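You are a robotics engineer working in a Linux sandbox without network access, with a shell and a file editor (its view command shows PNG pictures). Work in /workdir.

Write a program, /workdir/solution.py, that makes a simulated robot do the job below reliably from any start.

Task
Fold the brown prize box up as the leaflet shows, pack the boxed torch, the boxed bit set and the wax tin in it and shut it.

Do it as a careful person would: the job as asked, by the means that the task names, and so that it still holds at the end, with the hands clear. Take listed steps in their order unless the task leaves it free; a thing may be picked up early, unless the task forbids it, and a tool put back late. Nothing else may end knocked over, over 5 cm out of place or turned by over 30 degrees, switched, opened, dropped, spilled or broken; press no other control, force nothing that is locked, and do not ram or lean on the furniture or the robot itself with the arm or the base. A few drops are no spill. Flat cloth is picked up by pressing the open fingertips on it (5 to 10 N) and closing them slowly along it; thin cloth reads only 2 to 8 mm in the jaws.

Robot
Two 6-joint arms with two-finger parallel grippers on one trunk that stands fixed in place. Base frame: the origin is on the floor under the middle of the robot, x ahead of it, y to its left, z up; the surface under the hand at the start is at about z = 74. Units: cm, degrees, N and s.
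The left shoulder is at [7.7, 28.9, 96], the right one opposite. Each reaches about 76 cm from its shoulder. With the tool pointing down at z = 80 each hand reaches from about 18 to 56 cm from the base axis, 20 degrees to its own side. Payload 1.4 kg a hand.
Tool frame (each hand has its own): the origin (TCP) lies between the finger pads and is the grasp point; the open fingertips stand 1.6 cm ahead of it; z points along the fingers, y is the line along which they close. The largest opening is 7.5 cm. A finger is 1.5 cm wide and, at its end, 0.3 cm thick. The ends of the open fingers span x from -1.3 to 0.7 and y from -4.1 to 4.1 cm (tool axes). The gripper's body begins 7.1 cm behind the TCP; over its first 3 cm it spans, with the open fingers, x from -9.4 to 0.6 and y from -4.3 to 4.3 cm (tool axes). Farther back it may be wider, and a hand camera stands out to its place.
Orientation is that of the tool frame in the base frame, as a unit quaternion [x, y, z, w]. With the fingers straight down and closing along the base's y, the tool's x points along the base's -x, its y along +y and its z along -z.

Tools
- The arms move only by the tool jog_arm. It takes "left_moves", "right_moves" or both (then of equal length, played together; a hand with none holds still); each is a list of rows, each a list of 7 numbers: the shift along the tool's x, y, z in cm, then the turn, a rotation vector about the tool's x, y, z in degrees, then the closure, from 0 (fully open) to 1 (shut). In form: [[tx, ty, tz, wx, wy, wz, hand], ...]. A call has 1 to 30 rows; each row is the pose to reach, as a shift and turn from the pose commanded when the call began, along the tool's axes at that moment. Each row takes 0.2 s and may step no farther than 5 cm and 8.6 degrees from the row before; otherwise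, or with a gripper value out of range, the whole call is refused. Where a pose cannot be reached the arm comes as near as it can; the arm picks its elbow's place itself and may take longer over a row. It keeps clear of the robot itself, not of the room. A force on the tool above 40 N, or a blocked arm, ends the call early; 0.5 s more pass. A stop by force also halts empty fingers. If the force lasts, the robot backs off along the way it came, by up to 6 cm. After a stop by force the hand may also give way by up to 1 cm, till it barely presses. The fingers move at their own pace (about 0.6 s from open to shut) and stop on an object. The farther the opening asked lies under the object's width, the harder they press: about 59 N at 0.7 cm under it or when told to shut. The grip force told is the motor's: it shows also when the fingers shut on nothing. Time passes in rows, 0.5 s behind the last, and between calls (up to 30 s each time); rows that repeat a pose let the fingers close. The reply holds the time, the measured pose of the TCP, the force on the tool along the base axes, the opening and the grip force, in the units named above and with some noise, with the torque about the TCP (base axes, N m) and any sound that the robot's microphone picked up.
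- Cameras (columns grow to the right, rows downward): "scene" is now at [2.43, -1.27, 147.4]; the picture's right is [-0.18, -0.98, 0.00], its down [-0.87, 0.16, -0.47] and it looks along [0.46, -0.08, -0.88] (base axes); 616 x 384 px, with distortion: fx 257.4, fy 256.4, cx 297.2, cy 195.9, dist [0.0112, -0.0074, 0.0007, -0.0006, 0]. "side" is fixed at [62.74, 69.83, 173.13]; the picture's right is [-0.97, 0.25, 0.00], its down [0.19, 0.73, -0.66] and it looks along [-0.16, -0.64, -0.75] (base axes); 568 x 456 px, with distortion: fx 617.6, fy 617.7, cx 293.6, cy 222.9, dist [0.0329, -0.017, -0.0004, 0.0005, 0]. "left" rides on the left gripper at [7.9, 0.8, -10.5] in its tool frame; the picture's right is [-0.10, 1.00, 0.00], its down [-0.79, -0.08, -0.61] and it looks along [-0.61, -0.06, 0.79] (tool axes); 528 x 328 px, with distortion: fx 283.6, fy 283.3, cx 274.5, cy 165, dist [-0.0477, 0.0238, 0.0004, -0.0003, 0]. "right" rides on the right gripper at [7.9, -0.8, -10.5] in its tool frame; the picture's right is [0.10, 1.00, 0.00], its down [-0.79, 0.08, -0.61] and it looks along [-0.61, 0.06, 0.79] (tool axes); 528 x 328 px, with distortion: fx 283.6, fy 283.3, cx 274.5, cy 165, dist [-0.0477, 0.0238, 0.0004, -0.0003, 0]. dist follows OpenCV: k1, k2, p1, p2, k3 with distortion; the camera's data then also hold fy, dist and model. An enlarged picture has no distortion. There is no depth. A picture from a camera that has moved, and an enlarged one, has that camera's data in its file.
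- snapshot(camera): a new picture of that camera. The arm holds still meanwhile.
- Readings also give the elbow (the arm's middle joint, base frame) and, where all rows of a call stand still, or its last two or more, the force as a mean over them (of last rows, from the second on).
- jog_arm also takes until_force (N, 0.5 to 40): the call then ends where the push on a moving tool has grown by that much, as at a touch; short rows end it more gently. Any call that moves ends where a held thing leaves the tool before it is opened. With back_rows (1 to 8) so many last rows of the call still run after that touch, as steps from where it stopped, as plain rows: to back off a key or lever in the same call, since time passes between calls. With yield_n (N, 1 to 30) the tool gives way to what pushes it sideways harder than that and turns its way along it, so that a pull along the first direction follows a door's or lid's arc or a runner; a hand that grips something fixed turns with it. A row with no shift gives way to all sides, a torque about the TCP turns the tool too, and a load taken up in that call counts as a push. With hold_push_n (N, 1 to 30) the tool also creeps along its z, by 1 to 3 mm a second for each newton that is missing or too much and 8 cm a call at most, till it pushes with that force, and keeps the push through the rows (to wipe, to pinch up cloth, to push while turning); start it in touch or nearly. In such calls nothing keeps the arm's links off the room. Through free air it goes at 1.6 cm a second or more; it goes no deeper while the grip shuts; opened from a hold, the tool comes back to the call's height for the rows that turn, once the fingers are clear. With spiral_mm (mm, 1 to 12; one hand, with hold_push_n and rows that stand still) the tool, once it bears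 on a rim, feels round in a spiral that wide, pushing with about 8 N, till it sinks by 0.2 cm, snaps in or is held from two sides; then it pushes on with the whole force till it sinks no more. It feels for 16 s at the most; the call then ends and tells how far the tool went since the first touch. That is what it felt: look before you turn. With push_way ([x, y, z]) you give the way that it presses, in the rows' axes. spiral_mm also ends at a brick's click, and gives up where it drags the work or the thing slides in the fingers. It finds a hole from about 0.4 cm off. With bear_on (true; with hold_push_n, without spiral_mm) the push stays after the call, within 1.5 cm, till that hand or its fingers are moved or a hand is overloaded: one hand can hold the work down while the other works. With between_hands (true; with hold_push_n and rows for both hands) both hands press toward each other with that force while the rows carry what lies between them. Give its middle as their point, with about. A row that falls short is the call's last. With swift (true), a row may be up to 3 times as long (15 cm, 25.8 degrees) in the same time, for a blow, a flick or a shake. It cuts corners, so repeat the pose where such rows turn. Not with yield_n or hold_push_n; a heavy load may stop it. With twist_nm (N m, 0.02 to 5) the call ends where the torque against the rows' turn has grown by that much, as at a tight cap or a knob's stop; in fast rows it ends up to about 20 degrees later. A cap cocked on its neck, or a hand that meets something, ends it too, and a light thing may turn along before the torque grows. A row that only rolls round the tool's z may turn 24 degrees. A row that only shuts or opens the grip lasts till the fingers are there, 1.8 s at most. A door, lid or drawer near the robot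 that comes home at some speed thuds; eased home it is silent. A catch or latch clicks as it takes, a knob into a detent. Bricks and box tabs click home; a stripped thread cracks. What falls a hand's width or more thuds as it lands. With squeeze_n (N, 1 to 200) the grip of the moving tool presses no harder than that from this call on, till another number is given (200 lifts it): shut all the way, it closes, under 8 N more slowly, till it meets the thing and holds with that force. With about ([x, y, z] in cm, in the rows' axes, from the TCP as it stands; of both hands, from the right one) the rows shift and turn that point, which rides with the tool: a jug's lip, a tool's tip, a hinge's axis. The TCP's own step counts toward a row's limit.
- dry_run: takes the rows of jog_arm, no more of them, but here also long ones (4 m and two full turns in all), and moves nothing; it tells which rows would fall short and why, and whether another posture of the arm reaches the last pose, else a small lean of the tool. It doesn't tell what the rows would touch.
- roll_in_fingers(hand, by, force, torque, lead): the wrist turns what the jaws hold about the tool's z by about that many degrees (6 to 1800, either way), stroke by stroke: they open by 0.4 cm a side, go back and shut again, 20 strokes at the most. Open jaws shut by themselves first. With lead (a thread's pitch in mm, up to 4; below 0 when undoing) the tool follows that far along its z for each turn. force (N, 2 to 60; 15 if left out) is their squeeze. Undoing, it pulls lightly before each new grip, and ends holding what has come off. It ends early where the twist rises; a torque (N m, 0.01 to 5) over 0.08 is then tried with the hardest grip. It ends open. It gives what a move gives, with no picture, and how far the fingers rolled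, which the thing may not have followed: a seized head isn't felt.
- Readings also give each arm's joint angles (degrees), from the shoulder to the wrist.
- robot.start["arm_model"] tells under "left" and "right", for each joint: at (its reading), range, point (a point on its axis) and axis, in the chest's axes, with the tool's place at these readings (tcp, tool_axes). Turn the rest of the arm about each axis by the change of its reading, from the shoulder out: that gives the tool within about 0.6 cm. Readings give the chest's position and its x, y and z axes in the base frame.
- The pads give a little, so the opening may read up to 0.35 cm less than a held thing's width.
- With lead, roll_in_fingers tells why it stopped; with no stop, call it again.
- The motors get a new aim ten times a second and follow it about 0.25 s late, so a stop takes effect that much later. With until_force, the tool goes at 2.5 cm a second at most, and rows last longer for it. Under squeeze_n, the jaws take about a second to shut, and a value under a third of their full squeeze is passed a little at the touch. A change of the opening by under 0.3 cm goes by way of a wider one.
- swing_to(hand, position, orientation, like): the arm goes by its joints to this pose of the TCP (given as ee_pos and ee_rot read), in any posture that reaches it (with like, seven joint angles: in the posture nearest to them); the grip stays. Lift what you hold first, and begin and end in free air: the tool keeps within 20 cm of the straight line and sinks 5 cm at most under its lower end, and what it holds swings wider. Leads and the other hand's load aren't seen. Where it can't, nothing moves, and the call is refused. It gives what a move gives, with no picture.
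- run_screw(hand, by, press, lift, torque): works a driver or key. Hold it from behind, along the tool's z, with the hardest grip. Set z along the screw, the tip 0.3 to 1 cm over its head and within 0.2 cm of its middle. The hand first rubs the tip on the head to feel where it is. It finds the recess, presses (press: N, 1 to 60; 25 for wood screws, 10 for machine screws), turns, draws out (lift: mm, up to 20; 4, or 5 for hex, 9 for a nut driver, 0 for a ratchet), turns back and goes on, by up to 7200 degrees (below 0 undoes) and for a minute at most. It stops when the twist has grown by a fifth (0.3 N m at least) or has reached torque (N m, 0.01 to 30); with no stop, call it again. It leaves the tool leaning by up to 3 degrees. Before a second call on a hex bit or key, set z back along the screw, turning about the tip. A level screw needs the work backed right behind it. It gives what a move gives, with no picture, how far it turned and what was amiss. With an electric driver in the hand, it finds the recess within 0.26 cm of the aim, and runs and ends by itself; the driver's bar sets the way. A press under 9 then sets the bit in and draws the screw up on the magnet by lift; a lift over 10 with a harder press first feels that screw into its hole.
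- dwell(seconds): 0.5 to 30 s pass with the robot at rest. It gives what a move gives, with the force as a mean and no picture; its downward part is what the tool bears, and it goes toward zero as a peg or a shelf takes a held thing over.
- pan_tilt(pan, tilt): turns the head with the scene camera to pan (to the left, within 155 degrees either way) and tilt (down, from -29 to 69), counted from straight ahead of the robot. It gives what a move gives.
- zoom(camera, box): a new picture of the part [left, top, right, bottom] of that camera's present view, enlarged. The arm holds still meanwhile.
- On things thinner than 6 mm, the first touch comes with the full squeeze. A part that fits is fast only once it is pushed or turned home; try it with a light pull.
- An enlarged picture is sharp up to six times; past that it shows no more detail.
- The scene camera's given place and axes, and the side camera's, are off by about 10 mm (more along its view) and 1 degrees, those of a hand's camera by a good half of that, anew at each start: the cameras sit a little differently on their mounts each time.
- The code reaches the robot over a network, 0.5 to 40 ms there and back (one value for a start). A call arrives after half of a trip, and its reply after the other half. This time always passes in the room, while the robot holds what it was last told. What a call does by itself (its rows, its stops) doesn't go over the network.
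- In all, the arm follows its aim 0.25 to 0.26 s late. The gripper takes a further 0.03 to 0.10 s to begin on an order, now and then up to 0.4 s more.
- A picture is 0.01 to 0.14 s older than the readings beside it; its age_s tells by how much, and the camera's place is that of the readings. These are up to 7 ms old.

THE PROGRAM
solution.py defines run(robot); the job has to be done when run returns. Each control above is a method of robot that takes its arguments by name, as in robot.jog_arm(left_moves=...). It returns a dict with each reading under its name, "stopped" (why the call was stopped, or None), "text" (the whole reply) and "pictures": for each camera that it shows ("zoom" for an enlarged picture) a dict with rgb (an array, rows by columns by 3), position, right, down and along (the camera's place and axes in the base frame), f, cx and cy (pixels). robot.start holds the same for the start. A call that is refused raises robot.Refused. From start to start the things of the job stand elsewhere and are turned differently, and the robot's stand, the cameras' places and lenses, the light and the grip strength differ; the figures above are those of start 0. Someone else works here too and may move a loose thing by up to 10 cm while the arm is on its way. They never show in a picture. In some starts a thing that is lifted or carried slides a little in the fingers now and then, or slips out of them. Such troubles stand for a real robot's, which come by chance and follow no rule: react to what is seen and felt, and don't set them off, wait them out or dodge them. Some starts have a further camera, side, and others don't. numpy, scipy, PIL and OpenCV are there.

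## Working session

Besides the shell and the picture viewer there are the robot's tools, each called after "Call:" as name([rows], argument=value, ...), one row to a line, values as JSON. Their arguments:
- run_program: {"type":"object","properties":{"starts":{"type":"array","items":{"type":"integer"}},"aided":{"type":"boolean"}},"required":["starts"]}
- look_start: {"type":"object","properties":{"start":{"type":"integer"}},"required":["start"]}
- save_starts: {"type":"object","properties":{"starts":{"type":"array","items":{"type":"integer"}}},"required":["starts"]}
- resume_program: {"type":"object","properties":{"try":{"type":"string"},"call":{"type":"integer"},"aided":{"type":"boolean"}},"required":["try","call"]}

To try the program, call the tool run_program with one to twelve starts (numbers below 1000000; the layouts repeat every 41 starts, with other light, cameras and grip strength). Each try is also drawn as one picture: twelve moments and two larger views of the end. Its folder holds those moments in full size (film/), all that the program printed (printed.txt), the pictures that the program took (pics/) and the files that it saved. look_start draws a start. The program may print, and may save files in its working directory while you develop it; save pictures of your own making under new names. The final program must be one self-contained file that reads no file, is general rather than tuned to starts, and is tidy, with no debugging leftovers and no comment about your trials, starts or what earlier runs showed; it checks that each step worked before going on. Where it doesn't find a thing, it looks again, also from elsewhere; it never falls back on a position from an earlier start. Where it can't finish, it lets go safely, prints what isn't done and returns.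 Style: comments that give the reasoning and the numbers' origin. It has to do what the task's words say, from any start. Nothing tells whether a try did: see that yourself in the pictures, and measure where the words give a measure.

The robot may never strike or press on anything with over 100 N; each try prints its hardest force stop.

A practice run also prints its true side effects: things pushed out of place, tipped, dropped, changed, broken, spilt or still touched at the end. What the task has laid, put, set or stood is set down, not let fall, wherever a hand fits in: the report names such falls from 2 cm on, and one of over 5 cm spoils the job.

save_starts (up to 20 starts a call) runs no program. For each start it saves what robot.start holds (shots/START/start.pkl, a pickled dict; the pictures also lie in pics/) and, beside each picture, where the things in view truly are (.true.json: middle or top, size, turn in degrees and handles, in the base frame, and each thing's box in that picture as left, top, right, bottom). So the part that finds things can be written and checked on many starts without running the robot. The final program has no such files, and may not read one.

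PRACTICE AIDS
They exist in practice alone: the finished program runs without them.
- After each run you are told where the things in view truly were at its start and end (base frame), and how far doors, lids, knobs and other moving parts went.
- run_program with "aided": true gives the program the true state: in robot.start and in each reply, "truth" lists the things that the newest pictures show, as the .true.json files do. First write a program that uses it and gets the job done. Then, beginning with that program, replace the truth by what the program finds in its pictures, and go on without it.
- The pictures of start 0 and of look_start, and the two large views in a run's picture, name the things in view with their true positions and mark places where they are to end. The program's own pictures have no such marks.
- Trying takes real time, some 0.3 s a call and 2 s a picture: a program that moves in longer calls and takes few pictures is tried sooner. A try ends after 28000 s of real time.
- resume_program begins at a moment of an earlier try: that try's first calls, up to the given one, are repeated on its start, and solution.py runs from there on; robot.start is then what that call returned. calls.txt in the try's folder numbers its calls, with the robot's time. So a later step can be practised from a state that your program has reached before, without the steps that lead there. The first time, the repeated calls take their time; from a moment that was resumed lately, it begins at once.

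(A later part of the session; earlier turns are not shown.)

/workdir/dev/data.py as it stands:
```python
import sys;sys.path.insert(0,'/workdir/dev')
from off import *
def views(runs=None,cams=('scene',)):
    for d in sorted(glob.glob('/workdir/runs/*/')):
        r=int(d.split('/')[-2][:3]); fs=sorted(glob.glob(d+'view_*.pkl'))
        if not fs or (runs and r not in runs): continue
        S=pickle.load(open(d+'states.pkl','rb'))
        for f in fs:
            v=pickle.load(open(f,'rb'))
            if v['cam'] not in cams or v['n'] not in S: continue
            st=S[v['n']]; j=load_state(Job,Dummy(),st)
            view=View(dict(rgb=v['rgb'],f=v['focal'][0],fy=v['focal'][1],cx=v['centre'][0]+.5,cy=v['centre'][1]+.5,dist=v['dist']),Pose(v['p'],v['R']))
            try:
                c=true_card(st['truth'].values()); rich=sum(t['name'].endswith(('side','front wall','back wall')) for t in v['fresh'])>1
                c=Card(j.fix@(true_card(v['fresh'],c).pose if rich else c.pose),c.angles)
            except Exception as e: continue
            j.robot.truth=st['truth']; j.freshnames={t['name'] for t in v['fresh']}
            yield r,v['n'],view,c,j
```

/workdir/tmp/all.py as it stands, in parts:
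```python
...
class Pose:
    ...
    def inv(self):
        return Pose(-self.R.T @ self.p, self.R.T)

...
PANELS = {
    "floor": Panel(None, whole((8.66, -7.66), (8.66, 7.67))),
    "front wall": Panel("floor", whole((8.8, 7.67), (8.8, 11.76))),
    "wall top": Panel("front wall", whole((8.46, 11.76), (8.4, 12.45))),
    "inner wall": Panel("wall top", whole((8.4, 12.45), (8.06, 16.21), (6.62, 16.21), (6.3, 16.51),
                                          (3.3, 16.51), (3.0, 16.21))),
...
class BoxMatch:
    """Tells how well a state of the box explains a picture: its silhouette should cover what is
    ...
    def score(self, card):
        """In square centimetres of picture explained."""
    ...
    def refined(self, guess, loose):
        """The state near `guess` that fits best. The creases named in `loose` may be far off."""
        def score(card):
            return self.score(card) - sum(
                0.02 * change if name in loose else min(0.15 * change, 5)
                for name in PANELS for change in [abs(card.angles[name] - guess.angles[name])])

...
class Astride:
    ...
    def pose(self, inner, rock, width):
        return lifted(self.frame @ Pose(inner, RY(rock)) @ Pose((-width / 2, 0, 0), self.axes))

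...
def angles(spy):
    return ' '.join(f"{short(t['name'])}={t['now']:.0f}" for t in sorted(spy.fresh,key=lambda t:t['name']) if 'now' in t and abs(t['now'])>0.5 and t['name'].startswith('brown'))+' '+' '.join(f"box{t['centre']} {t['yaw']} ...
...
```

```bash
cd /workdir && cat > dev/t1.py <<'E'
import sys;sys.path.insert(0,'/workdir/dev')
from data import *
import time
runs=[int(a) for a in sys.argv[1:]] or None
for r,n,view,c,j in views(runs):
    g=j.card
    loose=[k for k in PANELS if abs(c.angles[k]-g.angles[k])>6]
    t=time.time(); m=BoxMatch(view,g.pose.p); e=m.refined(g,loose); t=time.time()-t
    d=c.pose.inv()@e.pose
    ab=lambda n:''.join(w[0] for w in n.split()) if 'wing' not in n else n[0]+'W'
    print(r,n,'%.1fs d(%.1f,%.1f,%.1f) ds%.1f'%(t,*d.p[:2],d.yaw,m.score(e)-m.score(c)),*[f"{ab(k)}{'*'*(k in loose)}{c.angles[k]:.0f}>{e.angles[k]:.0f}" for k in PANELS if abs(c.angles[k]-e.angles[k])>5 or k in loose])
E
OMP_NUM_THREADS=1 python dev/t1.py 2>&1 | tail -110
```

```text
31 61 0.6s d(0.1,-0.0,-0.1) ds3.5
31 68 0.6s d(-0.0,-0.3,-1.2) ds34.0
31 82 0.6s d(0.1,-0.0,-0.1) ds3.3
31 96 0.6s d(0.2,-0.0,-0.3) ds-4.7 ns*24>21 fs0>76
31 110 0.6s d(0.0,-0.0,-0.0) ds0.3 ns*49>48
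31 120 0.6s d(-0.0,-0.0,-0.1) ds1.4 ns*49>46
31 130 0.6s d(0.0,-0.0,-0.0) ds0.7 ns*50>47
31 140 0.6s d(0.0,-0.0,-0.1) ds0.7 ns*50>47
32 69 0.5s d(0.1,-0.0,-0.1) ds2.5
32 82 0.5s d(0.0,-0.0,0.1) ds1.2
32 99 0.5s d(0.2,-0.1,-0.8) ds11.5
32 112 0.5s d(0.0,-0.0,0.0) ds2.1
32 125 0.5s d(0.1,-0.0,0.0) ds4.4
32 140 0.5s d(0.1,-0.0,-0.2) ds1.9
32 153 0.5s d(0.1,0.0,-0.5) ds5.1
32 167 0.6s d(0.2,0.0,-0.7) ds8.3
32 181 0.5s d(0.3,0.1,-1.2) ds21.6
32 183 0.6s d(0.3,0.1,-1.2) ds21.2
33 65 0.6s d(-0.7,-0.1,0.1) ds62.4
33 82 0.6s d(0.1,-0.0,-0.0) ds4.1
33 102 0.6s d(0.1,-0.0,-0.0) ds2.1
34 66 0.6s d(-0.9,-0.0,0.2) ds78.9
34 94 0.6s d(0.1,-0.1,0.1) ds6.8
34 107 0.6s d(0.2,-0.0,0.3) ds10.1
34 120 0.6s d(0.0,-0.0,0.1) ds1.5
34 140 0.6s d(0.1,-0.0,0.3) ds3.7
34 159 0.6s d(0.0,-0.0,-0.4) ds6.0
34 176 0.6s d(0.0,-0.0,-0.7) ds9.0
35 146 0.6s d(-0.1,-0.1,0.9) ds18.6
35 160 0.6s d(0.0,-0.1,-0.0) ds1.7
36 141 0.6s d(0.2,-0.0,-0.3) ds2.3 fs*8>3
41 154 0.6s d(0.0,-0.0,-0.6) ds9.3
43 152 0.6s d(0.1,-0.0,0.0) ds2.0
44 138 0.5s d(0.0,-0.0,0.1) ds2.3
44 156 0.5s d(0.0,-0.0,0.0) ds1.4
45 139 0.6s d(0.0,-0.0,0.0) ds2.0
45 159 0.6s d(0.0,-0.0,0.0) ds1.3
45 167 0.6s d(0.0,-0.0,0.1) ds1.6
45 180 0.6s d(0.1,-0.1,-0.0) ds4.3
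45 190 0.6s d(0.1,-0.1,0.0) ds4.7
45 215 0.6s d(0.1,-0.1,0.0) ds4.7
45 240 0.6s d(0.0,-0.1,0.2) ds3.6
46 263 0.6s d(0.1,-0.2,-0.1) ds21.9 fw63>55
47 270 0.6s d(0.0,-0.0,0.1) ds4.2
47 280 0.6s d(0.1,-0.1,1.5) ds29.4
47 288 0.6s d(-0.0,-0.1,0.1) ds2.7
48 258 0.6s d(3.8,2.5,23.5) ds57.9
48 262 0.6s d(6.8,3.5,-2.6) ds299.3 ns74>1 fs71>33 ffe75>22
49 260 0.6s d(0.0,-0.1,0.2) ds4.4
49 290 0.6s d(0.0,-0.0,0.0) ds4.5
50 258 0.6s d(0.0,-0.1,0.1) ds5.0
50 269 0.6s d(0.0,-0.1,0.1) ds4.0
51 263 0.6s d(-0.0,-0.1,0.1) ds1.9
51 289 0.6s d(0.0,-0.1,0.1) ds4.1
52 262 0.6s d(-0.0,-0.1,0.1) ds2.4
52 304 0.6s d(-0.0,-0.1,0.2) ds2.9
53 261 0.6s d(0.0,-0.0,0.1) ds4.7
54 264 0.6s d(-0.0,-0.1,0.1) ds2.1
54 308 0.6s d(0.0,-0.1,0.1) ds2.0
55 262 0.6s d(0.0,-0.1,0.1) ds1.9
55 304 0.6s d(0.0,-0.1,0.2) ds2.0
56 263 0.6s d(0.0,-0.1,0.1) ds1.8
56 292 0.6s d(0.0,-0.0,0.1) ds1.8
57 261 0.6s d(0.0,-0.1,0.2) ds3.8
57 291 0.6s d(-0.0,-0.0,0.1) ds2.5
58 261 0.6s d(0.0,-0.0,0.1) ds3.2
58 308 0.6s d(-0.3,0.6,-4.0) ds98.0
59 261 0.6s d(0.0,-0.0,0.2) ds3.7
59 318 0.6s d(0.1,-0.0,-0.3) ds2.0
59 328 0.6s d(0.1,-0.0,-0.2) ds2.5
59 338 0.6s d(0.1,-0.0,-0.2) ds1.9
59 357 0.6s d(0.1,-0.1,-0.1) ds1.5
59 372 0.6s d(0.1,0.0,-0.1) ds1.1
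59 385 0.5s d(0.0,-0.0,-0.1) ds0.8
60 261 0.6s d(0.0,-0.1,0.1) ds2.5
60 306 0.6s d(0.1,-0.1,-0.0) ds4.2
60 316 0.6s d(0.1,-0.0,-0.1) ds3.4
60 326 0.6s d(0.1,-0.0,-0.1) ds3.7
60 353 0.6s d(0.3,0.1,-0.7) ds11.8
60 361 0.6s d(0.2,0.1,-0.4) ds8.9
60 388 0.6s d(0.2,0.0,-0.5) ds5.0
60 399 0.6s d(-0.0,0.2,0.2) ds15.8
60 407 0.6s d(-0.3,0.4,0.9) ds36.2
61 365 0.5s d(0.1,-0.0,-0.2) ds1.9
61 379 0.6s d(0.1,-0.0,-0.2) ds2.3
61 389 0.5s d(0.1,0.0,-0.1) ds2.1
61 422 0.6s d(0.1,0.0,-0.1) ds2.1
61 443 0.6s d(-0.0,0.1,0.2) ds5.5
62 344 0.6s d(0.1,-0.0,-0.1) ds1.8
62 353 0.5s d(0.1,-0.0,-0.3) ds1.7
62 371 0.6s d(-0.0,0.1,0.2) ds6.4
62 380 0.6s d(0.2,0.1,-0.7) ds7.9
62 398 0.5s d(0.1,0.1,-0.5) ds6.5
62 407 0.6s d(0.1,0.0,-0.1) ds3.4
62 417 0.6s d(0.1,0.1,-0.3) ds2.5
62 428 0.6s d(0.1,0.0,-0.1) ds2.4
63 424 0.5s d(0.1,-0.0,-0.1) ds5.3
64 417 0.5s d(0.1,0.1,-0.4) ds3.1
64 433 0.5s d(0.0,-0.5,-1.2) ds31.7 fw89>80
64 444 0.5s d(0.1,0.1,-0.2) ds4.7
64 461 0.5s d(0.1,0.1,-0.2) ds4.0
64 472 0.5s d(0.1,0.1,-0.3) ds3.7
64 505 0.5s d(0.1,0.9,2.8) ds270.7 bw81>50
65 514 0.5s d(1.1,-2.2,-11.0) ds133.2 fw89>4 bw67>55
65 516 0.5s d(1.7,1.1,-10.6) ds215.8 bw67>45
66 523 0.5s d(-0.1,0.3,1.2) ds15.6
```

```bash
cd /workdir && cat src/70_fold.py
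```

```text
# ------------------------------------------------------------------ folding
# A crease springs back to 0.59 of the angle that it was held at, so flaps that must stand by
# themselves are folded well past upright.

SET_TIME = 5                    # a fold goes on setting for about this many seconds

SEATED = -3.3                   # at this rock one finger stands on the card and the other on the table

# Scooping a flap up with one finger. Each step gives the flap's angle, how far the fingertip is
# past the edge, and the share of the thrust along the card that lets friction carry the edge.
SCOOP = [(0, 0, 1), (10, 0, 1), (22, 0, 1), (35, 0.2, 0.7), (50, 0.5, 0.4), (70, 1.0, 0.1), (90, 1.2, 0),
         (112, 1.2, 0), (135, 1.2, 0), (155, 1.2, 0), (175, 1.2, 0)]
# Creasing the inner wall in the jaws: the three creases' angles, the opening, and the force (inward,
# upward). Pressing the front wall back spares the middle crease, so that the wall's top stays in line
# with the front wall and later keeps the ears from slipping under the inner wall.
FRONT_CHAIN = "front wall", "wall top", "inner wall"
CREASING = [((72, 7, 6), 2, 3, -1.5), ((72, 7, 6), 0, 2, -2), ((90, 7, 6), 0, 2.5, -3), ((62, 13, 38), 0, -3, -4),
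            ((30, 11, 78), 0, -1, -5), ((46, 0, 48), 0, 0, 0), ((46, 0, 47), 3, 0, 0)]
THRUST = 9
GIVE = 0.025
CREASE_TORQUE = 21              # N cm, of one of the long creases

# Rolling a chain of panels over with a fingertip. Each step gives the angle of the first crease,
# that of the further ones together, the hand's rock, its opening, and the force (inward, upward)
# that a crease's 14 N cm asks for there. At first the finger also pushes along the card, so
# that friction carries the edge up. The jaws open to keep the front wall upright from outside
# while the inner wall goes down.
FRONT_RAISE = [(0, 0, -40, 0, 5, 0.5), (35, 0, -40, 0, 6, 2), (55, 0, -40, 0, 5.5, 2.5), (75, 0, -35, 0, 5.5, 1.5),
               (96, 0, -25, 0, 6.5, -1)]
FRONT_ROLL = [(0, 0, -40, 0, 0.5, 0), (70, 66, -42, 1.5, 1.8, -1.5), (78, 75, -44, 1, 1.5, -2.5), (92, 62, -44, 0.01, 3, -1.5),
              (90, 86, -30, 0.2, 0, -12), (89, 105, -22, 0.3, -1, -18), (89, 125, -14, 0.5, -1, -19),
              (90, 145, -8, 0.5, 0, -16), (90, 160, -4, 0.3, 0, -12), (90, 174, 0, 0.01, 0, -8)]
BACK_CHAIN = "back wall", "lid"
BACK_ROLL = [(0, 0, -14, 0, 0.5, 0.3), (33, 7, -22, 0, 1, 0.3), (45, 15, -35, 0, 1, 0), (55, 24, -50, 0, 1.3, -0.7),
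             (72, 24, -45, 0, 2, 0), (91, 24, -40, 0, 3, 0)]
LID_ROLL = [(0, 0, -32, 0, 0.5, 0), (62, 10, -42, 0, 1, -0.3), (76, 16, -42, 0, 1.5, 0), (86, 27, -40, 0, 1.8, -0.4),
            (89, 41, -36, 0, 1.6, -1.3)]
WINGS = "near wing", "far wing"
RIM_SPOTS = V(*product((-5, 0, 5), [7.0], [4.4]))


class Astride:
    """A hand whose jaws close across a crease. Its inner finger is the one toward the parent
    panel, and `rock` leans the hand that way, which raises the outer finger."""

    def __init__(self, crease, along, facing, tilt):
        self.frame, self.axes = crease @ Pose((0, along, 0)), tool(facing, tilt, 90)
        self.inside = 0         # how far from the crease the inner finger stands

    def pose(self, inner, rock, width):
        return lifted(self.frame @ Pose(inner, RY(rock)) @ Pose((-width / 2, 0, 0), self.axes))

    def hooking(self, outer, rock, width, force=(0, 0, 0)):
        """The stop with the outer fingertip at this place."""
        return stop(self.pose(outer + RY(rock) @ V(width, 0, 0), rock, width), width, self.frame.R @ force)

    def standing(self, rock, width, load=19, asked=None, share=0.0):
        """The stop with the inner finger on the parent panel; `share` of the load is on the outer one."""
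        pose = self.pose((self.inside, 0, CARD / 2 - SINK), rock, width)
        return stop(pose, width if asked is None else asked, self.frame.R @ V(0.17, 0, -1) * load,
                    self.frame @ V(self.inside - share * width, 0, 0))

    def clamping(self, rock, radius, opening=0.0, press=0.0):
        """The stop with the jaws round a flap that leans by `rock`, their tips this far from the crease."""
        return stop(lifted(self.frame @ Pose(R=RY(rock)) @ Pose((0, 0, radius), self.axes)), opening, V(0, 0, -press))


def sprung_back(held):
    return 0.63 * max(held - 11.5, 0)


def ways_astride(crease, places, tilts):
    for hand, along, facing, tilt in product(HANDS, places, (-90, 90), tilts):
        yield hand, Astride(crease, along, facing, tilt), abs(tilt) / 50 + abs(along - places[0]) / 60


def free_edge(card, first, last):
    """The outer corner of the last panel's free edge, seen from the first panel's crease,
    and that panel's slope."""
    frame = card.crease[first].inv() @ card.frame[last]
    return frame @ V(-PANELS[last].length, 0, -CARD / 2), (atan2(frame.R[0, 2], frame.R[0, 0]) + 45) % 360 - 45


def touching(card, name, spot, R, force=0.0, gap=0.0):
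    """The stop at which shut fingers with these axes, their tips at `spot` of a panel, just
    meet its outer face or its edge."""
    frame, panel = card.frame[name], PANELS[name]
    tip = Pose(frame @ spot, R)
    local = (frame.inv() @ tip) @ finger_edges(0)
    over = ((local[:, :2] > panel.low[:2]) & (local[:, :2] < panel.high[:2])).all(1)
    return stop(tip.shifted(-frame.R[:, 2] * (local[over, 2].max() + CARD / 2 + gap)), 0, force * frame.R[:, 2])


def cornering(card, name, way, force=0.0, slack=0.0, press=2.0, rock=None, width=None):
    """The stop with one fingertip on the shut side of the lid and the other on one of its flaps,
    2 cm from the crease. Less `rock` than the way's own lifts that other finger off."""
    *place, full_rock = way
    inside = 2.2 * cos(full_rock) / sin(-full_rock)
    if width is None:
        width = min((inside + CARD / 2 + 2 * cos(card.angles[name]) + slack) / cos(full_rock), FULL_OPENING)
    pose = Astride(card.crease[name] @ Pose(R=RX(180)), *place).pose((inside, 0, CARD / 2), rock or full_rock, width)
    return stop(pose, width, force * card.frame[name].R[:, 2] + press * card.frame["lid"].R[:, 2])


class Folder(Planner):
    def lift_stroke(self, name, rocks):
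        """Raise a flat flap: the inner finger pins the card, the outer one is squeezed against the
        flap's cut edge, and rocking the hand carries that up by friction. Each lift leaves the
        edge higher, so the next takes it deeper in the jaws and gets farther."""
        edge, angle = free_edge(self.card, name, name)
        length, inside, strokes = PANELS[name].length, min(7.05 + edge[0], 4.2), []
        for hand, way, cost in ways_astride(self.card.crease[name], (0, -2, 2), (0, -10, 10, -20, 20)):
            way.inside = inside
            stops = [up(way.standing(-3, 7.5), 6), way.standing(-3, 7.5), way.standing(14, 5.5), up(way.standing(8, 7.5), 6)]
            strokes.append(Stroke(hand, stops, [self.card] * 4, cost, way))
        stroke = self.best_alone(allowed(strokes, [name, PANELS[name].parent]))
        hand, arm, at = stroke.hand, self.arms[stroke.hand], stroke.detail.standing
        narrow = inside + 0.2
        self.travel({hand: stroke.stops[0]})
        self.go(hand, up(at(SEATED, 7.5), 1.0))
        self.settle(hand, tolerance=0.25)
        for top in rocks:
            # A flat flap offers only 3 mm to hold, so it needs the most squeeze, and a share
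            # of the press to keep the outer finger right down on the table.
            squeeze, press, share = (np.interp(angle, (4, 18), ends) for ends in ((14, 10), (21, 18), (0.35, 0)))
            width = inside + length * cos(angle)
            self.go(hand, at(SEATED, 7.5, 0), at(SEATED, 7.5, 2.5, share=0.5), at(SEATED, width, 2.5, share=0.5),
                    at(SEATED, width, 14, share=share), speed=2.5)
            arm.asked_opening = narrow
            self.go(hand, *[at(SEATED, width - 0.3, load, narrow, share) for load in (14, 14, 14, 16, 18, press)], squeeze_n=5)
            self.note('| sq', hand, name)
            seated = arm.opening - length * cos(angle - SEATED)
            for rock in SEATED, top:
                slant = np.degrees(np.arcsin(sin(angle - SEATED) + inside / length * (sin(rock) - sin(SEATED))))
                self.go(hand, at(rock, max(seated * cos(rock) + length * cos(slant), narrow), press, narrow, share * (rock < 0)),
                        speed=1.2, squeeze_n=squeeze)
            self.note(rock, hand, name)
            self.wait(SET_TIME / 2)
            angle, arm.asked_opening = sprung_back(rock + slant), arm.opening
            self.go(hand, at(rock / 2, 7.5, 8), up(at(0, 7.5), 0.8), speed=6, squeeze_n=200)
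        self.go(hand, stroke.stops[-1])

    def clamp_stroke(self, name, most):
        """Shut the jaws on a flap whose edge is off the table, and lean it over toward `most`.
        The edge sticks on the outer pad while the inner finger slides out along the card and rights it."""
        edge, angle = free_edge(self.card, name, name)
        length, strokes = PANELS[name].length, []
        for (hand, way, cost), first, last in product(ways_astride(self.card.crease[name], (0, -2, 2), range(-30, 31, 15)),
                                                      (-16, -10, -4), range(most - 90, 15, -8)):
            # The inner finger needs room in the fold.
            depth = min((edge[2] + CARD / 2) / cos(first), length - np.interp(last, (35, 60), (0.7, 1.3)))
            tip, slants = edge - RY(first) @ V(0, 0, depth), np.linspace(min(angle - first, 80), 90, 5)
            over = way.hooking(tip - V(0.8, 0, 0), first, 2.4 - edge[0])
            closing = [way.hooking(tip + RY(first + slant - angle) @ edge - edge, first,
                                   (depth * cos(slant) + CARD) / sin(slant), V(0, 0, -4)) for slant in slants]
            leaning = [way.clamping(rock, length - depth, 0, 4) for rock in np.linspace(first, last, 5)]
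            stops = [up(over, 5), over, *closing, *leaning, *[way.clamping(0, length - depth, wide) for wide in (0, 4)],
                     way.clamping(0, length + 2.5, 4)]
            strokes.append(Stroke(hand, stops, [self.card] * len(stops),
                                  cost / 2 + (most - 90 - last) / 40 + max(45 - angle + first, 0) / 60))
        stroke = self.best_alone(allowed(strokes, [name, PANELS[name].parent]))
        hand = stroke.hand
        self.travel({hand: stroke.stops[0]})
        self.go(hand, stroke.stops[1], stroke.stops[1])
        self.go(hand, *stroke.stops[2:8], speed=2)
        self.note(self.arms[hand].opening, hand, name)
        self.go(hand, *stroke.stops[8:-3], speed=4)
        self.wait(SET_TIME - 1)
        self.note(self.arms[hand].opening, hand, name)
        self.go(hand, *stroke.stops[-3:], speed=6)

    def scoop_strokes(self, first, last, most, sequel):
        edge, _ = free_edge(self.card, first, last)
        begun = self.card.angles[first]
        steps = [(begun, 0, np.interp(edge[2], (1.2, 2.5), (1, 0.3)))] + [s for s in SCOOP if begun + 3 < s[0] <= most]
        cards = [self.card.bent({first: angle}) for angle, *_ in steps]
        later = [self.card.bent(dict(zip(FRONT_CHAIN, angles))) for angles, *_ in sequel]
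        low = edge[2] < 1.3
        strokes = []
        for (hand, way, cost), (lean, wide) in product(ways_astride(self.card.crease[first], (0, -2, 2), (0, -15, 15, -30, 30)),
                                                       ((-25, 3), (-12, 3.5), (-4, 7.5))):
            stops = []
            for angle, past, share in steps:
                rock = np.interp(angle, (10, 50), (lean, -5)) if sequel else lean
                past, turn = max(past, min((edge[2] + CARD / 2) / cos(rock), 1.5)), RY(angle - begun)
                tip = turn @ edge + RY(max(angle, 90 + rock)) @ V(past, 0, 0)
                touch = tip if angle > 90 + rock else turn @ edge
                lever = np.cross(V(0, 1, 0), touch) / (touch @ touch) * min((angle - begun) / 15, 1)
                force = CREASE_TORQUE * lever - min(share, steps[0][2]) * THRUST * unit(touch)
                if sequel and angle > 30:
                    force[2] = min(force[2], -2.5)
                if not stops:
                    tip, press = tip - V(0, 0, 0.2 * low), V(2.5, 0, -3) * low
                    beside = way.hooking(tip - V(0.9, 0, 0), rock, wide)
                    stops, force = [up(beside, 5), beside, way.hooking(tip, rock, wide, press)], force + press
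                stops.append(way.hooking(tip, rock, np.interp(angle, (22, 70), (wide, min(wide, 3.5))), force))
            for card, (_, width, inward, upward) in zip(later, sequel):
                end, slope = free_edge(card, first, last)
                stops.append(way.hooking(end + RY(slope) @ V(2.0, 0, 0), slope - 90, width, V(inward, 0, upward)))
            strokes.append(Stroke(hand, [*stops, up(stops[-1], 5)], [self.card] * 3 + cards + later + (cards + later)[-1:],
                                  cost / 2 + (25 + lean) / 80, way))
        return allowed(strokes, [first, last, PANELS[first].parent, PANELS[last].parent])

    def scoop_up(self, first, last, most, sequel=()):
        strokes = self.scoop_strokes(first, last, most, sequel)
        inward = self.card.crease[first].R[:, 0]
        # The pin stands in line with the thrust, or the box would turn, and not too far
        # from the crease, or the floor would tip up with the flap.
        spots = V(*product((0, 3.5), (-4.5, 0, 4.5), [CARD])) @ PANELS[first].flat.R.T
        if PANELS[first].parent == "lid":
            spots = V(*product((-3, 0, 3), [-17.5 if first == "lid flap" else -13.5], [CARD]))
        elif first == "front wall":
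            spots = V(*product((-3, 0, 3), (-5, -14), [CARD]))
        stroke, hold = self.begin_pinned(strokes, spots, V(0, 0, -20) - 0.5 * THRUST * inward)
        hand, stops = stroke.hand, stroke.stops
        self.go(hand, up(stops[1], 1))
        self.settle(hand, tolerance=0.2)
        for _ in range(4):
            self.go(hand, *stops[1:4], speed=3)
            self.go(hand, stops[4], speed=1.5)
            self.note('|', hand, first, last)
            if (self.arms[hand].tip.p - stops[4][0].p) @ inward < 1.3:
                break
            self.go(hand, up(stops[4], 0), up(stops[1], 1.5))       # the finger ran on: it has lost the edge
        else:
            raise Trouble("the finger did not catch the " + last)
        return hand, stops[5:], hold

    def scoop_stroke(self, name, most):
        hand, stops, hold = self.scoop_up(name, name, most)
        for place in stops[:-1]:
            self.go(hand, place, speed=3)
            self.note('', hand, name)
        self.wait(SET_TIME - 1)
        self.peek()
        self.go(hand, up(stops[-2], 0), up(stops[-3], 1.5), stops[-1])
        self.unpin(hold)

    def crease_stroke(self):
        hand, stops, hold = self.scoop_up("front wall", "inner wall", 70, CREASING)
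        for place in stops[:-3]:
            self.go(hand, place, speed=3)
            self.note('', hand, *FRONT_CHAIN)
< truncated lines 246-255 >
...s[wall], 85)))})
                 for angle in np.linspace(angles[name], most, 9)]
        spot = V(-3.2, -0.3 * np.sign(self.card.frame[name].R[2, 1]), 0)
        strokes = []
        for hand in HANDS:
            for R, cost in self.attitudes(hand, cards[0].frame[name] @ spot):
                beside = touching(cards[0], name, spot, R, gap=0.9)
                sweep = [touching(card, name, spot, R, force=1) for card in cards[1:]]
                stops = [up(beside, 5), beside, *sweep, up(sweep[-1], 5)]
                # The farther the tips must stand off, the more the finger bears on the ear's top edge.
                standoff = max(np.linalg.norm(place[0].p - card.frame[name] @ spot) for place, card in zip(stops[1:], cards))
                if min(place[0].p[2] for place in stops) > TABLE + 0.9:
                    strokes.append(Stroke(hand, stops, [cards[0], *cards, cards[-1]], cost + standoff / 10))
        return allowed(strokes, [name])

    def ear_stroke(self, name, most):
        stroke, hold = self.begin_pinned(self.ear_strokes(name, most))
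        self.go(stroke.hand, *stroke.stops[1:-1], speed=7)
        self.wait(SET_TIME - 1)
        self.note('held', stroke.hand, name)
        self.peek()
        self.go(stroke.hand, stroke.stops[-1])
        self.unpin(hold)

    def roll_strokes(self, chain, steps, overlaps, shared=None, places=(0, -3, 3)):
        """Ways to take a chain of panels through these steps. The fingertip reaches `overlaps` cm
        past the free edge, which rests on the finger's back until the card is steeper than that."""
        first, *further = chain
        begun, bent = self.card.angles[first], sum(self.card.angles[name] for name in further)
        skipped = sum(step[0] < begun + 5 for step in steps[1:])
        steps, overlaps = steps[:1] + steps[1 + skipped:], overlaps[:1] + overlaps[1 + skipped:]
        cards, tips, widths = [], [], []
        for (angle, bend, rock, slack, *_), overlap in zip(steps, overlaps):
            bend = max(bend, bent)
            nearer = np.interp(bend, (50, 105, 140, 180), (0, 8, 24, 58)) if len(further) > 1 else bend
            cards.append(self.card.bent(dict(zip(chain, (max(angle, begun), nearer, bend - nearer)))))
            edge, slope = free_edge(cards[-1], first, chain[-1])
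            slope = max(slope, 101 + rock)          # the finger tapers by 11 degrees
            tips.append(edge + RY(slope) @ V(overlap, 0, 0) - V(0.2 * max(sin(slope), 0), 0, 0))
            widths.append(slack and slack + (CARD / 2 + tips[-1] @ RY(angle)[:, 2]) / sin(angle - rock))
        strokes = []
        for hand, way, cost in ways_astride(self.card.crease[first], places, range(-40, 41, 10)):
            stops = [stop(way.pose(tip, rock, width), width, way.frame.R @ V(inward, 0, upward))
                     for tip, width, (_, _, rock, _, inward, upward) in zip(tips, widths, steps)]
            beside = stop(way.pose(tips[0] - V(1.2 + overlaps[0] / 2, 0, 0), steps[0][2], 0), 0)
            strokes.append(Stroke(hand, [up(beside, 5), beside, *stops, up(stops[-1], 5)],
                                  [self.card] * 2 + cards + cards[-1:], cost / 2, way, shared and shared - skipped + 2))
        return allowed(strokes, [*chain, "inner wall", "lid flap"])

    def raise_stroke(self):
        stroke, hold = self.begin_pinned(self.roll_strokes(FRONT_CHAIN[:2], FRONT_RAISE, [0.9] * len(FRONT_RAISE)))
        self.go(stroke.hand, stroke.stops[1])
        self.go(stroke.hand, *stroke.stops[2:-1], speed=4)
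        self.wait(SET_TIME - 1)
        self.peek()
        self.go(stroke.hand, up(stroke.stops[-3], 0), up(stroke.stops[-3], 7))
        self.unpin(hold)

    def front_stroke(self):
        strokes = self.roll_strokes(FRONT_CHAIN, FRONT_ROLL, [0.9] * 7 + [1.0, 1.2, 1.2], places=(0, -4, 4, -6.3, 6.3))
        rolled, presses = strokes[0].cards[-1].bent({name: 88 for name in PANELS if "side" in name or "front ear" in name}), []
        for hand in HANDS:
            for press in self.holds(hand, [rolled], V((-7.2, 7.2, 4.75), (7.2, 7.2, 4.75)), V(0, 0, -28)):
                _, across, slant = abs(self.card.pose.R.T @ press.stops[1][0].R[:, 0])
                press.cost += 0.2 * (1 - across) + 0.4 * slant
                presses.append(press)
        touched = [*FRONT_CHAIN, "near front ear", "far front ear"]
        ends = [Stroke(stroke.hand, [stroke.stops[-2]] * 2, [rolled] * 2, stroke.cost / 3) for stroke in strokes]
        end, press = self.best_pair(allowed(ends, touched), allowed(presses, touched))
        last = end.stops[0][0]
        strokes = [stroke for stroke in strokes if stroke.hand == end.hand and (stroke.stops[-2][0].gap(last) < V(1, 85)).all()]
        along = (self.card.pose.inv() @ last.p)[0]
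        stroke, hold = self.begin_pinned(allowed(strokes, touched), FLOOR_SPOTS[abs(FLOOR_SPOTS[:, 0] - along) < 4.6])
        hand = stroke.hand
        self.go(hand, stroke.stops[1])
        self.settle(hand)
        self.go(hand, *stroke.stops[2:-7], speed=3)
        self.note('', hand, *FRONT_CHAIN, 'near front ear')
        extra = 0
        for pose, opening, push in stroke.stops[-7:-1]:
            for _ in range(6):
                self.go(hand, (pose, opening, push - V(0, 0, extra, 0, 0, 0)), speed=3)
                high = self.arms[hand].tip.p[2] - pose.p[2] + GIVE * (extra - push[2])
                extra = np.clip(extra + 4 * (high - 0.3), 0, 9)
                if high < 0.45:
                    break
            self.note(int(extra), hand, *FRONT_CHAIN, 'near front ear', 'near side')
        self.go(hand, end.stops[0])
        self.card = rolled
        self.unpin(hold)
        self.travel({press.hand: press.stops[0]})
        self.go(press.hand, up(press.stops[1], 1.2))
        self.settle(press.hand)
        self.go(press.hand, up(press.stops[1], 0), up(press.stops[1], 0), speed=4)
        self.heard = []
        for narrowest in 0.8, 0.8, 0.7, 0.8, 0.6:
            self.go(press.hand, press.stops[1])
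            self.go(hand, stop(last, narrowest), stop(last, narrowest), speed=0.3)
            self.note(narrowest, hand, *FRONT_CHAIN)
            self.go(hand, stop(last, 1.3), stop(last, 1.3))
            if "click" in self.heard:
                break
            if narrowest == 0.7:            # the tabs may have gone past their slots
                self.go(press.hand, up(press.stops[1], 0))
        self.go(hand, *[stop(last, 2.5)] * 2)
        self.unpin(press)
        self.rest(press.hand)
        wide = 2.5 if "click" in self.heard else FULL_OPENING         # a wall that springs back must not wedge in the jaws
        self.go(hand, stop(last, wide), stop(last, wide), up(stop(last, wide), 8))

    def lid_lift(self):
        """Lift the lid by a wing, so that it springs back to lie clear of the table."""
        angles = np.linspace((self.card.angles["back wall"], self.card.angles["lid"]), (50, 6), 5)
        cards = [self.card.bent({"back wall": wall, "lid": lid}) for wall, lid in angles]
        turns, strokes = angles.sum(1) - angles[0].sum(), []
        for hand, side, facing, tilt, place in product(HANDS, SIDES, (-90, 90), (-30, -20, -10, 0), (-22, -19)):
            wing = side + " wing"
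            spot = PANELS[wing].flat.inv() @ V(9.5 * SIDES[side], place, CARD / 2)
            stops = [stop(Pose(card.frame[wing] @ spot, card.pose.R @ tool(facing, tilt + 0.85 * turn, 90)), 3.5)
                     for card, turn in zip(cards, turns)]
            strokes.append(Stroke(hand, [stop(stops[0][0] @ Pose((0, 0, -6)), 3.5), *stops], [cards[0], *cards]))
        stroke, hold = self.begin_pinned(allowed(strokes, ["lid", "near wing", "far wing"]))
        hand, poses = stroke.hand, [place[0] for place in stroke.stops[1:]]
        self.go(hand, stroke.stops[1], stroke.stops[1], *[stop(poses[0], 0)] * 3, *poses[1:], speed=7, squeeze_n=20)
        self.wait(SET_TIME - 1)
        self.peek()
        self.go(hand, poses[3], poses[2], stop(poses[2], 3.5), poses[2], poses[2] @ Pose((0, 0, -6)), squeeze_n=200)
        self.card = cards[2]
        self.unpin(hold)

    def back_stroke(self):
        stroke, hold = self.begin_pinned(self.roll_strokes(BACK_CHAIN, BACK_ROLL, [1.5, 1.5, 2.5] + [10.5] * 3))
        for place in stroke.stops[1:-1]:
            self.go(stroke.hand, place, speed=6)
            self.note('', stroke.hand, *BACK_CHAIN)
        self.wait(SET_TIME - 1)
        self.peek()
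        eased = stroke.stops[-4][0]             # ease the lid back to where it stands by itself
        self.go(stroke.hand, stroke.stops[-3], stop(eased), eased.shifted(self.card.pose.R @ V(0, -3, 0)), speed=6)
        self.card = self.card.bent({"back wall": sprung_back(90), "lid": sprung_back(25)})
        self.unpin(hold)

    def pushes(self, hand, name, spot, cards, forces):
        """Ways to bring shut fingers up to a panel's outer face and push on it through these states."""
        strokes = []
        for R, cost in self.attitudes(hand, cards[0].frame[name] @ spot):
            beside = touching(cards[0], name, spot, R, gap=1.2)
            stops = [touching(card, name, spot, R, force) for card, force in zip(cards, forces)]
            standoff = np.linalg.norm(stops[1][0].p - cards[1].frame[name] @ spot)
            strokes.append(Stroke(hand, [stop(beside[0] @ Pose((0, 0, -2)), 0), beside, *stops], cards[:1] * 2 + cards,
                                  cost + standoff / 3))
        return allowed(strokes, [name, "lid"])

    def together(self, right, left, speed=3):
        self.run({"right": self.line("right", [right], speed), "left": self.line("left", [left], speed)})

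    def shut_stroke(self):
        self.tuck_wings()
        self.tuck_flap()

    def tuck_wings(self):
        """The wings spring out too far to pass the sides. So the right hand brings the lid over,
        reaches round its edge with one finger, and the two hands squeeze both wings in at once."""
        cards = [self.card.bent({"back wall": 89, "lid": lid, **dict.fromkeys(WINGS if wings else (), wings)})
                 for lid, wings in ((41, 0), (41, 94), (64, 94))]
        forces, grips = (0, 2.5, 2), []
        for way in product([0], (-90, 90), range(-30, 31, 10), (-24, -30)):
            turning = [cornering(cards[0], "near wing", way, slack=1.1, rock=rock, width=width)
                       for rock, width in ((5, 0), (5, None), (None, None))]
            stops = [cornering(card, "near wing", way, force) for card, force in zip(cards, forces)]
            grips.append(Stroke("right", turning + stops, cards[:1] * 3 + cards, abs(way[2]) / 100, way))
        grip, push = self.best_pair(allowed(grips, ["lid", "near wing", "near side"]),
                                    self.pushes("left", "far wing", V(-2, 0, 0), cards, forces))
        along = (self.card.crease["lid"].inv() @ grip.stops[0][0].p)[1]
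        strokes = self.roll_strokes(BACK_CHAIN, LID_ROLL, [3] + [7.3] * (len(LID_ROLL) - 1), places=[along])
        for stroke in strokes:
            stroke.stops[-1] = grip.stops[0]
        stroke, hold = self.begin_pinned([stroke for stroke in strokes if stroke.hand == "right"], RIM_SPOTS,
                                         self.card.pose.R @ V(0, -3, -12))
        for place in stroke.stops[1:] + grip.stops[1:3]:
            self.go("right", place, speed=5)
            self.note('', "right", *BACK_CHAIN, *WINGS)
        self.card = cards[0]
        self.go("left", up(hold.stops[-2], 0), hold.stops[-2][0] @ Pose((0, 0, -3)))
        self.travel({"left": push.stops[0]})
        for pair in zip(grip.stops[2:], push.stops[1:]):
            self.together(*pair)
            self.peek(w=26)
        self.card = cards[-1].bent(dict.fromkeys(WINGS, 87))
        freed = [cornering(self.card, "near wing", grip.detail, slack=1.5, rock=rock, width=width)
                 for rock, width in ((None, None), (5, None), (5, 0))]
        self.together(freed[0], push.stops[0])
        self.go("right", *freed[1:], touching(self.card, "lid", V(-7.1, along, 0), stroke.stops[-3][0].R, 2), speed=5)

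    def tuck_flap(self):
        """The left hand takes the lid over and bends its flap in, while the right one backs the box."""
        cards = [self.card, *[self.card.bent({"lid": lid, "lid flap": flap}) for lid, flap in ((67, 108), (83, 104))]]
        shut, forces, grips = cards[-1].bent({"lid": 91, "lid flap": 90}), (0, 2.2, 1.8), []
        for way in product((0, -3, 3), (-90, 90), range(-30, 31, 15), (-25, -35, -45)):
            over = cornering(self.card, "lid flap", way, slack=1.5, press=0)
            stops = [cornering(card, "lid flap", way, force) for card, force in zip(cards, forces)]
            pressing = [cornering(card, "lid flap", way, slack=1, rock=rock, press=press)
                        for card, rock, press in ((cards[-1], None, 3), (cards[-1], 5, 3), (shut, 5, 6))]
            grips.append(Stroke("left", [up(over, 4), over, *stops, *pressing, up(pressing[-1], 5)],
                                cards[:1] * 2 + cards + cards[-1:] * 2 + [shut] * 2,
                                abs(way[0]) / 30 + abs(way[2]) / 100 - (way[3] + 25) / 100, way, shared=3))
        touched = ["lid", "lid flap", *FRONT_CHAIN]
        holding = self.arms["right"].target
        still = Stroke("right", [stop(holding, 0)] * 2, [self.card] * 2)
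        grip, _ = self.best_pair(allowed(grips, touched), allowed([still], ["lid"]))
        along = (self.card.frame["back wall"].inv() @ grip.stops[1][0].p)[1]
        fence, _ = self.best_pair(self.pushes("right", "back wall", V(-3, along, 0), cards, forces),
                                  allowed([Stroke("left", grip.stops, grip.cards)], touched))
        self.travel({"left": grip.stops[0]})
        self.go("left", grip.stops[1], speed=5)
        self.go("right", holding @ Pose((0, 0, -4)))
        self.travel({"right": fence.stops[0]})
        for pair in zip(fence.stops[1:] + [fence.stops[2]], grip.stops[1:]):
            self.together(*pair)
            self.peek(w=26)
        self.go("left", *grip.stops[-3:-1], speed=3)
        self.go("right", fence.stops[1], fence.stops[0])
        self.wait(SET_TIME)
        self.peek(w=26)
        self.go("left", up(grip.stops[-2], 0), grip.stops[-1], speed=3)
        self.card = shut

    def drag(self, goal):
        """Slide the box to a new pose under a fingertip of each hand."""
        cards = [Card(self.card.pose.toward(goal, share), self.card.angles) for share in (0, 0.1, 0.5, 1)]
        left, right = self.best_pair(self.holds("left", cards, FLOOR_SPOTS[1::2], V(0, 0, -7)),
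                                        self.holds("right", cards, V((0, -19, CARD), (4, -15, CARD)), V(0, 0, -7)))
        self.travel({hold.hand: hold.stops[0] for hold in (left, right)})
        self.pin(left, right)
        self.run({hold.hand: self.line(hold.hand, hold.stops[2:-1], 6) for hold in (left, right)})
        self.card = cards[-1]
        self.unpin(left, right)
```

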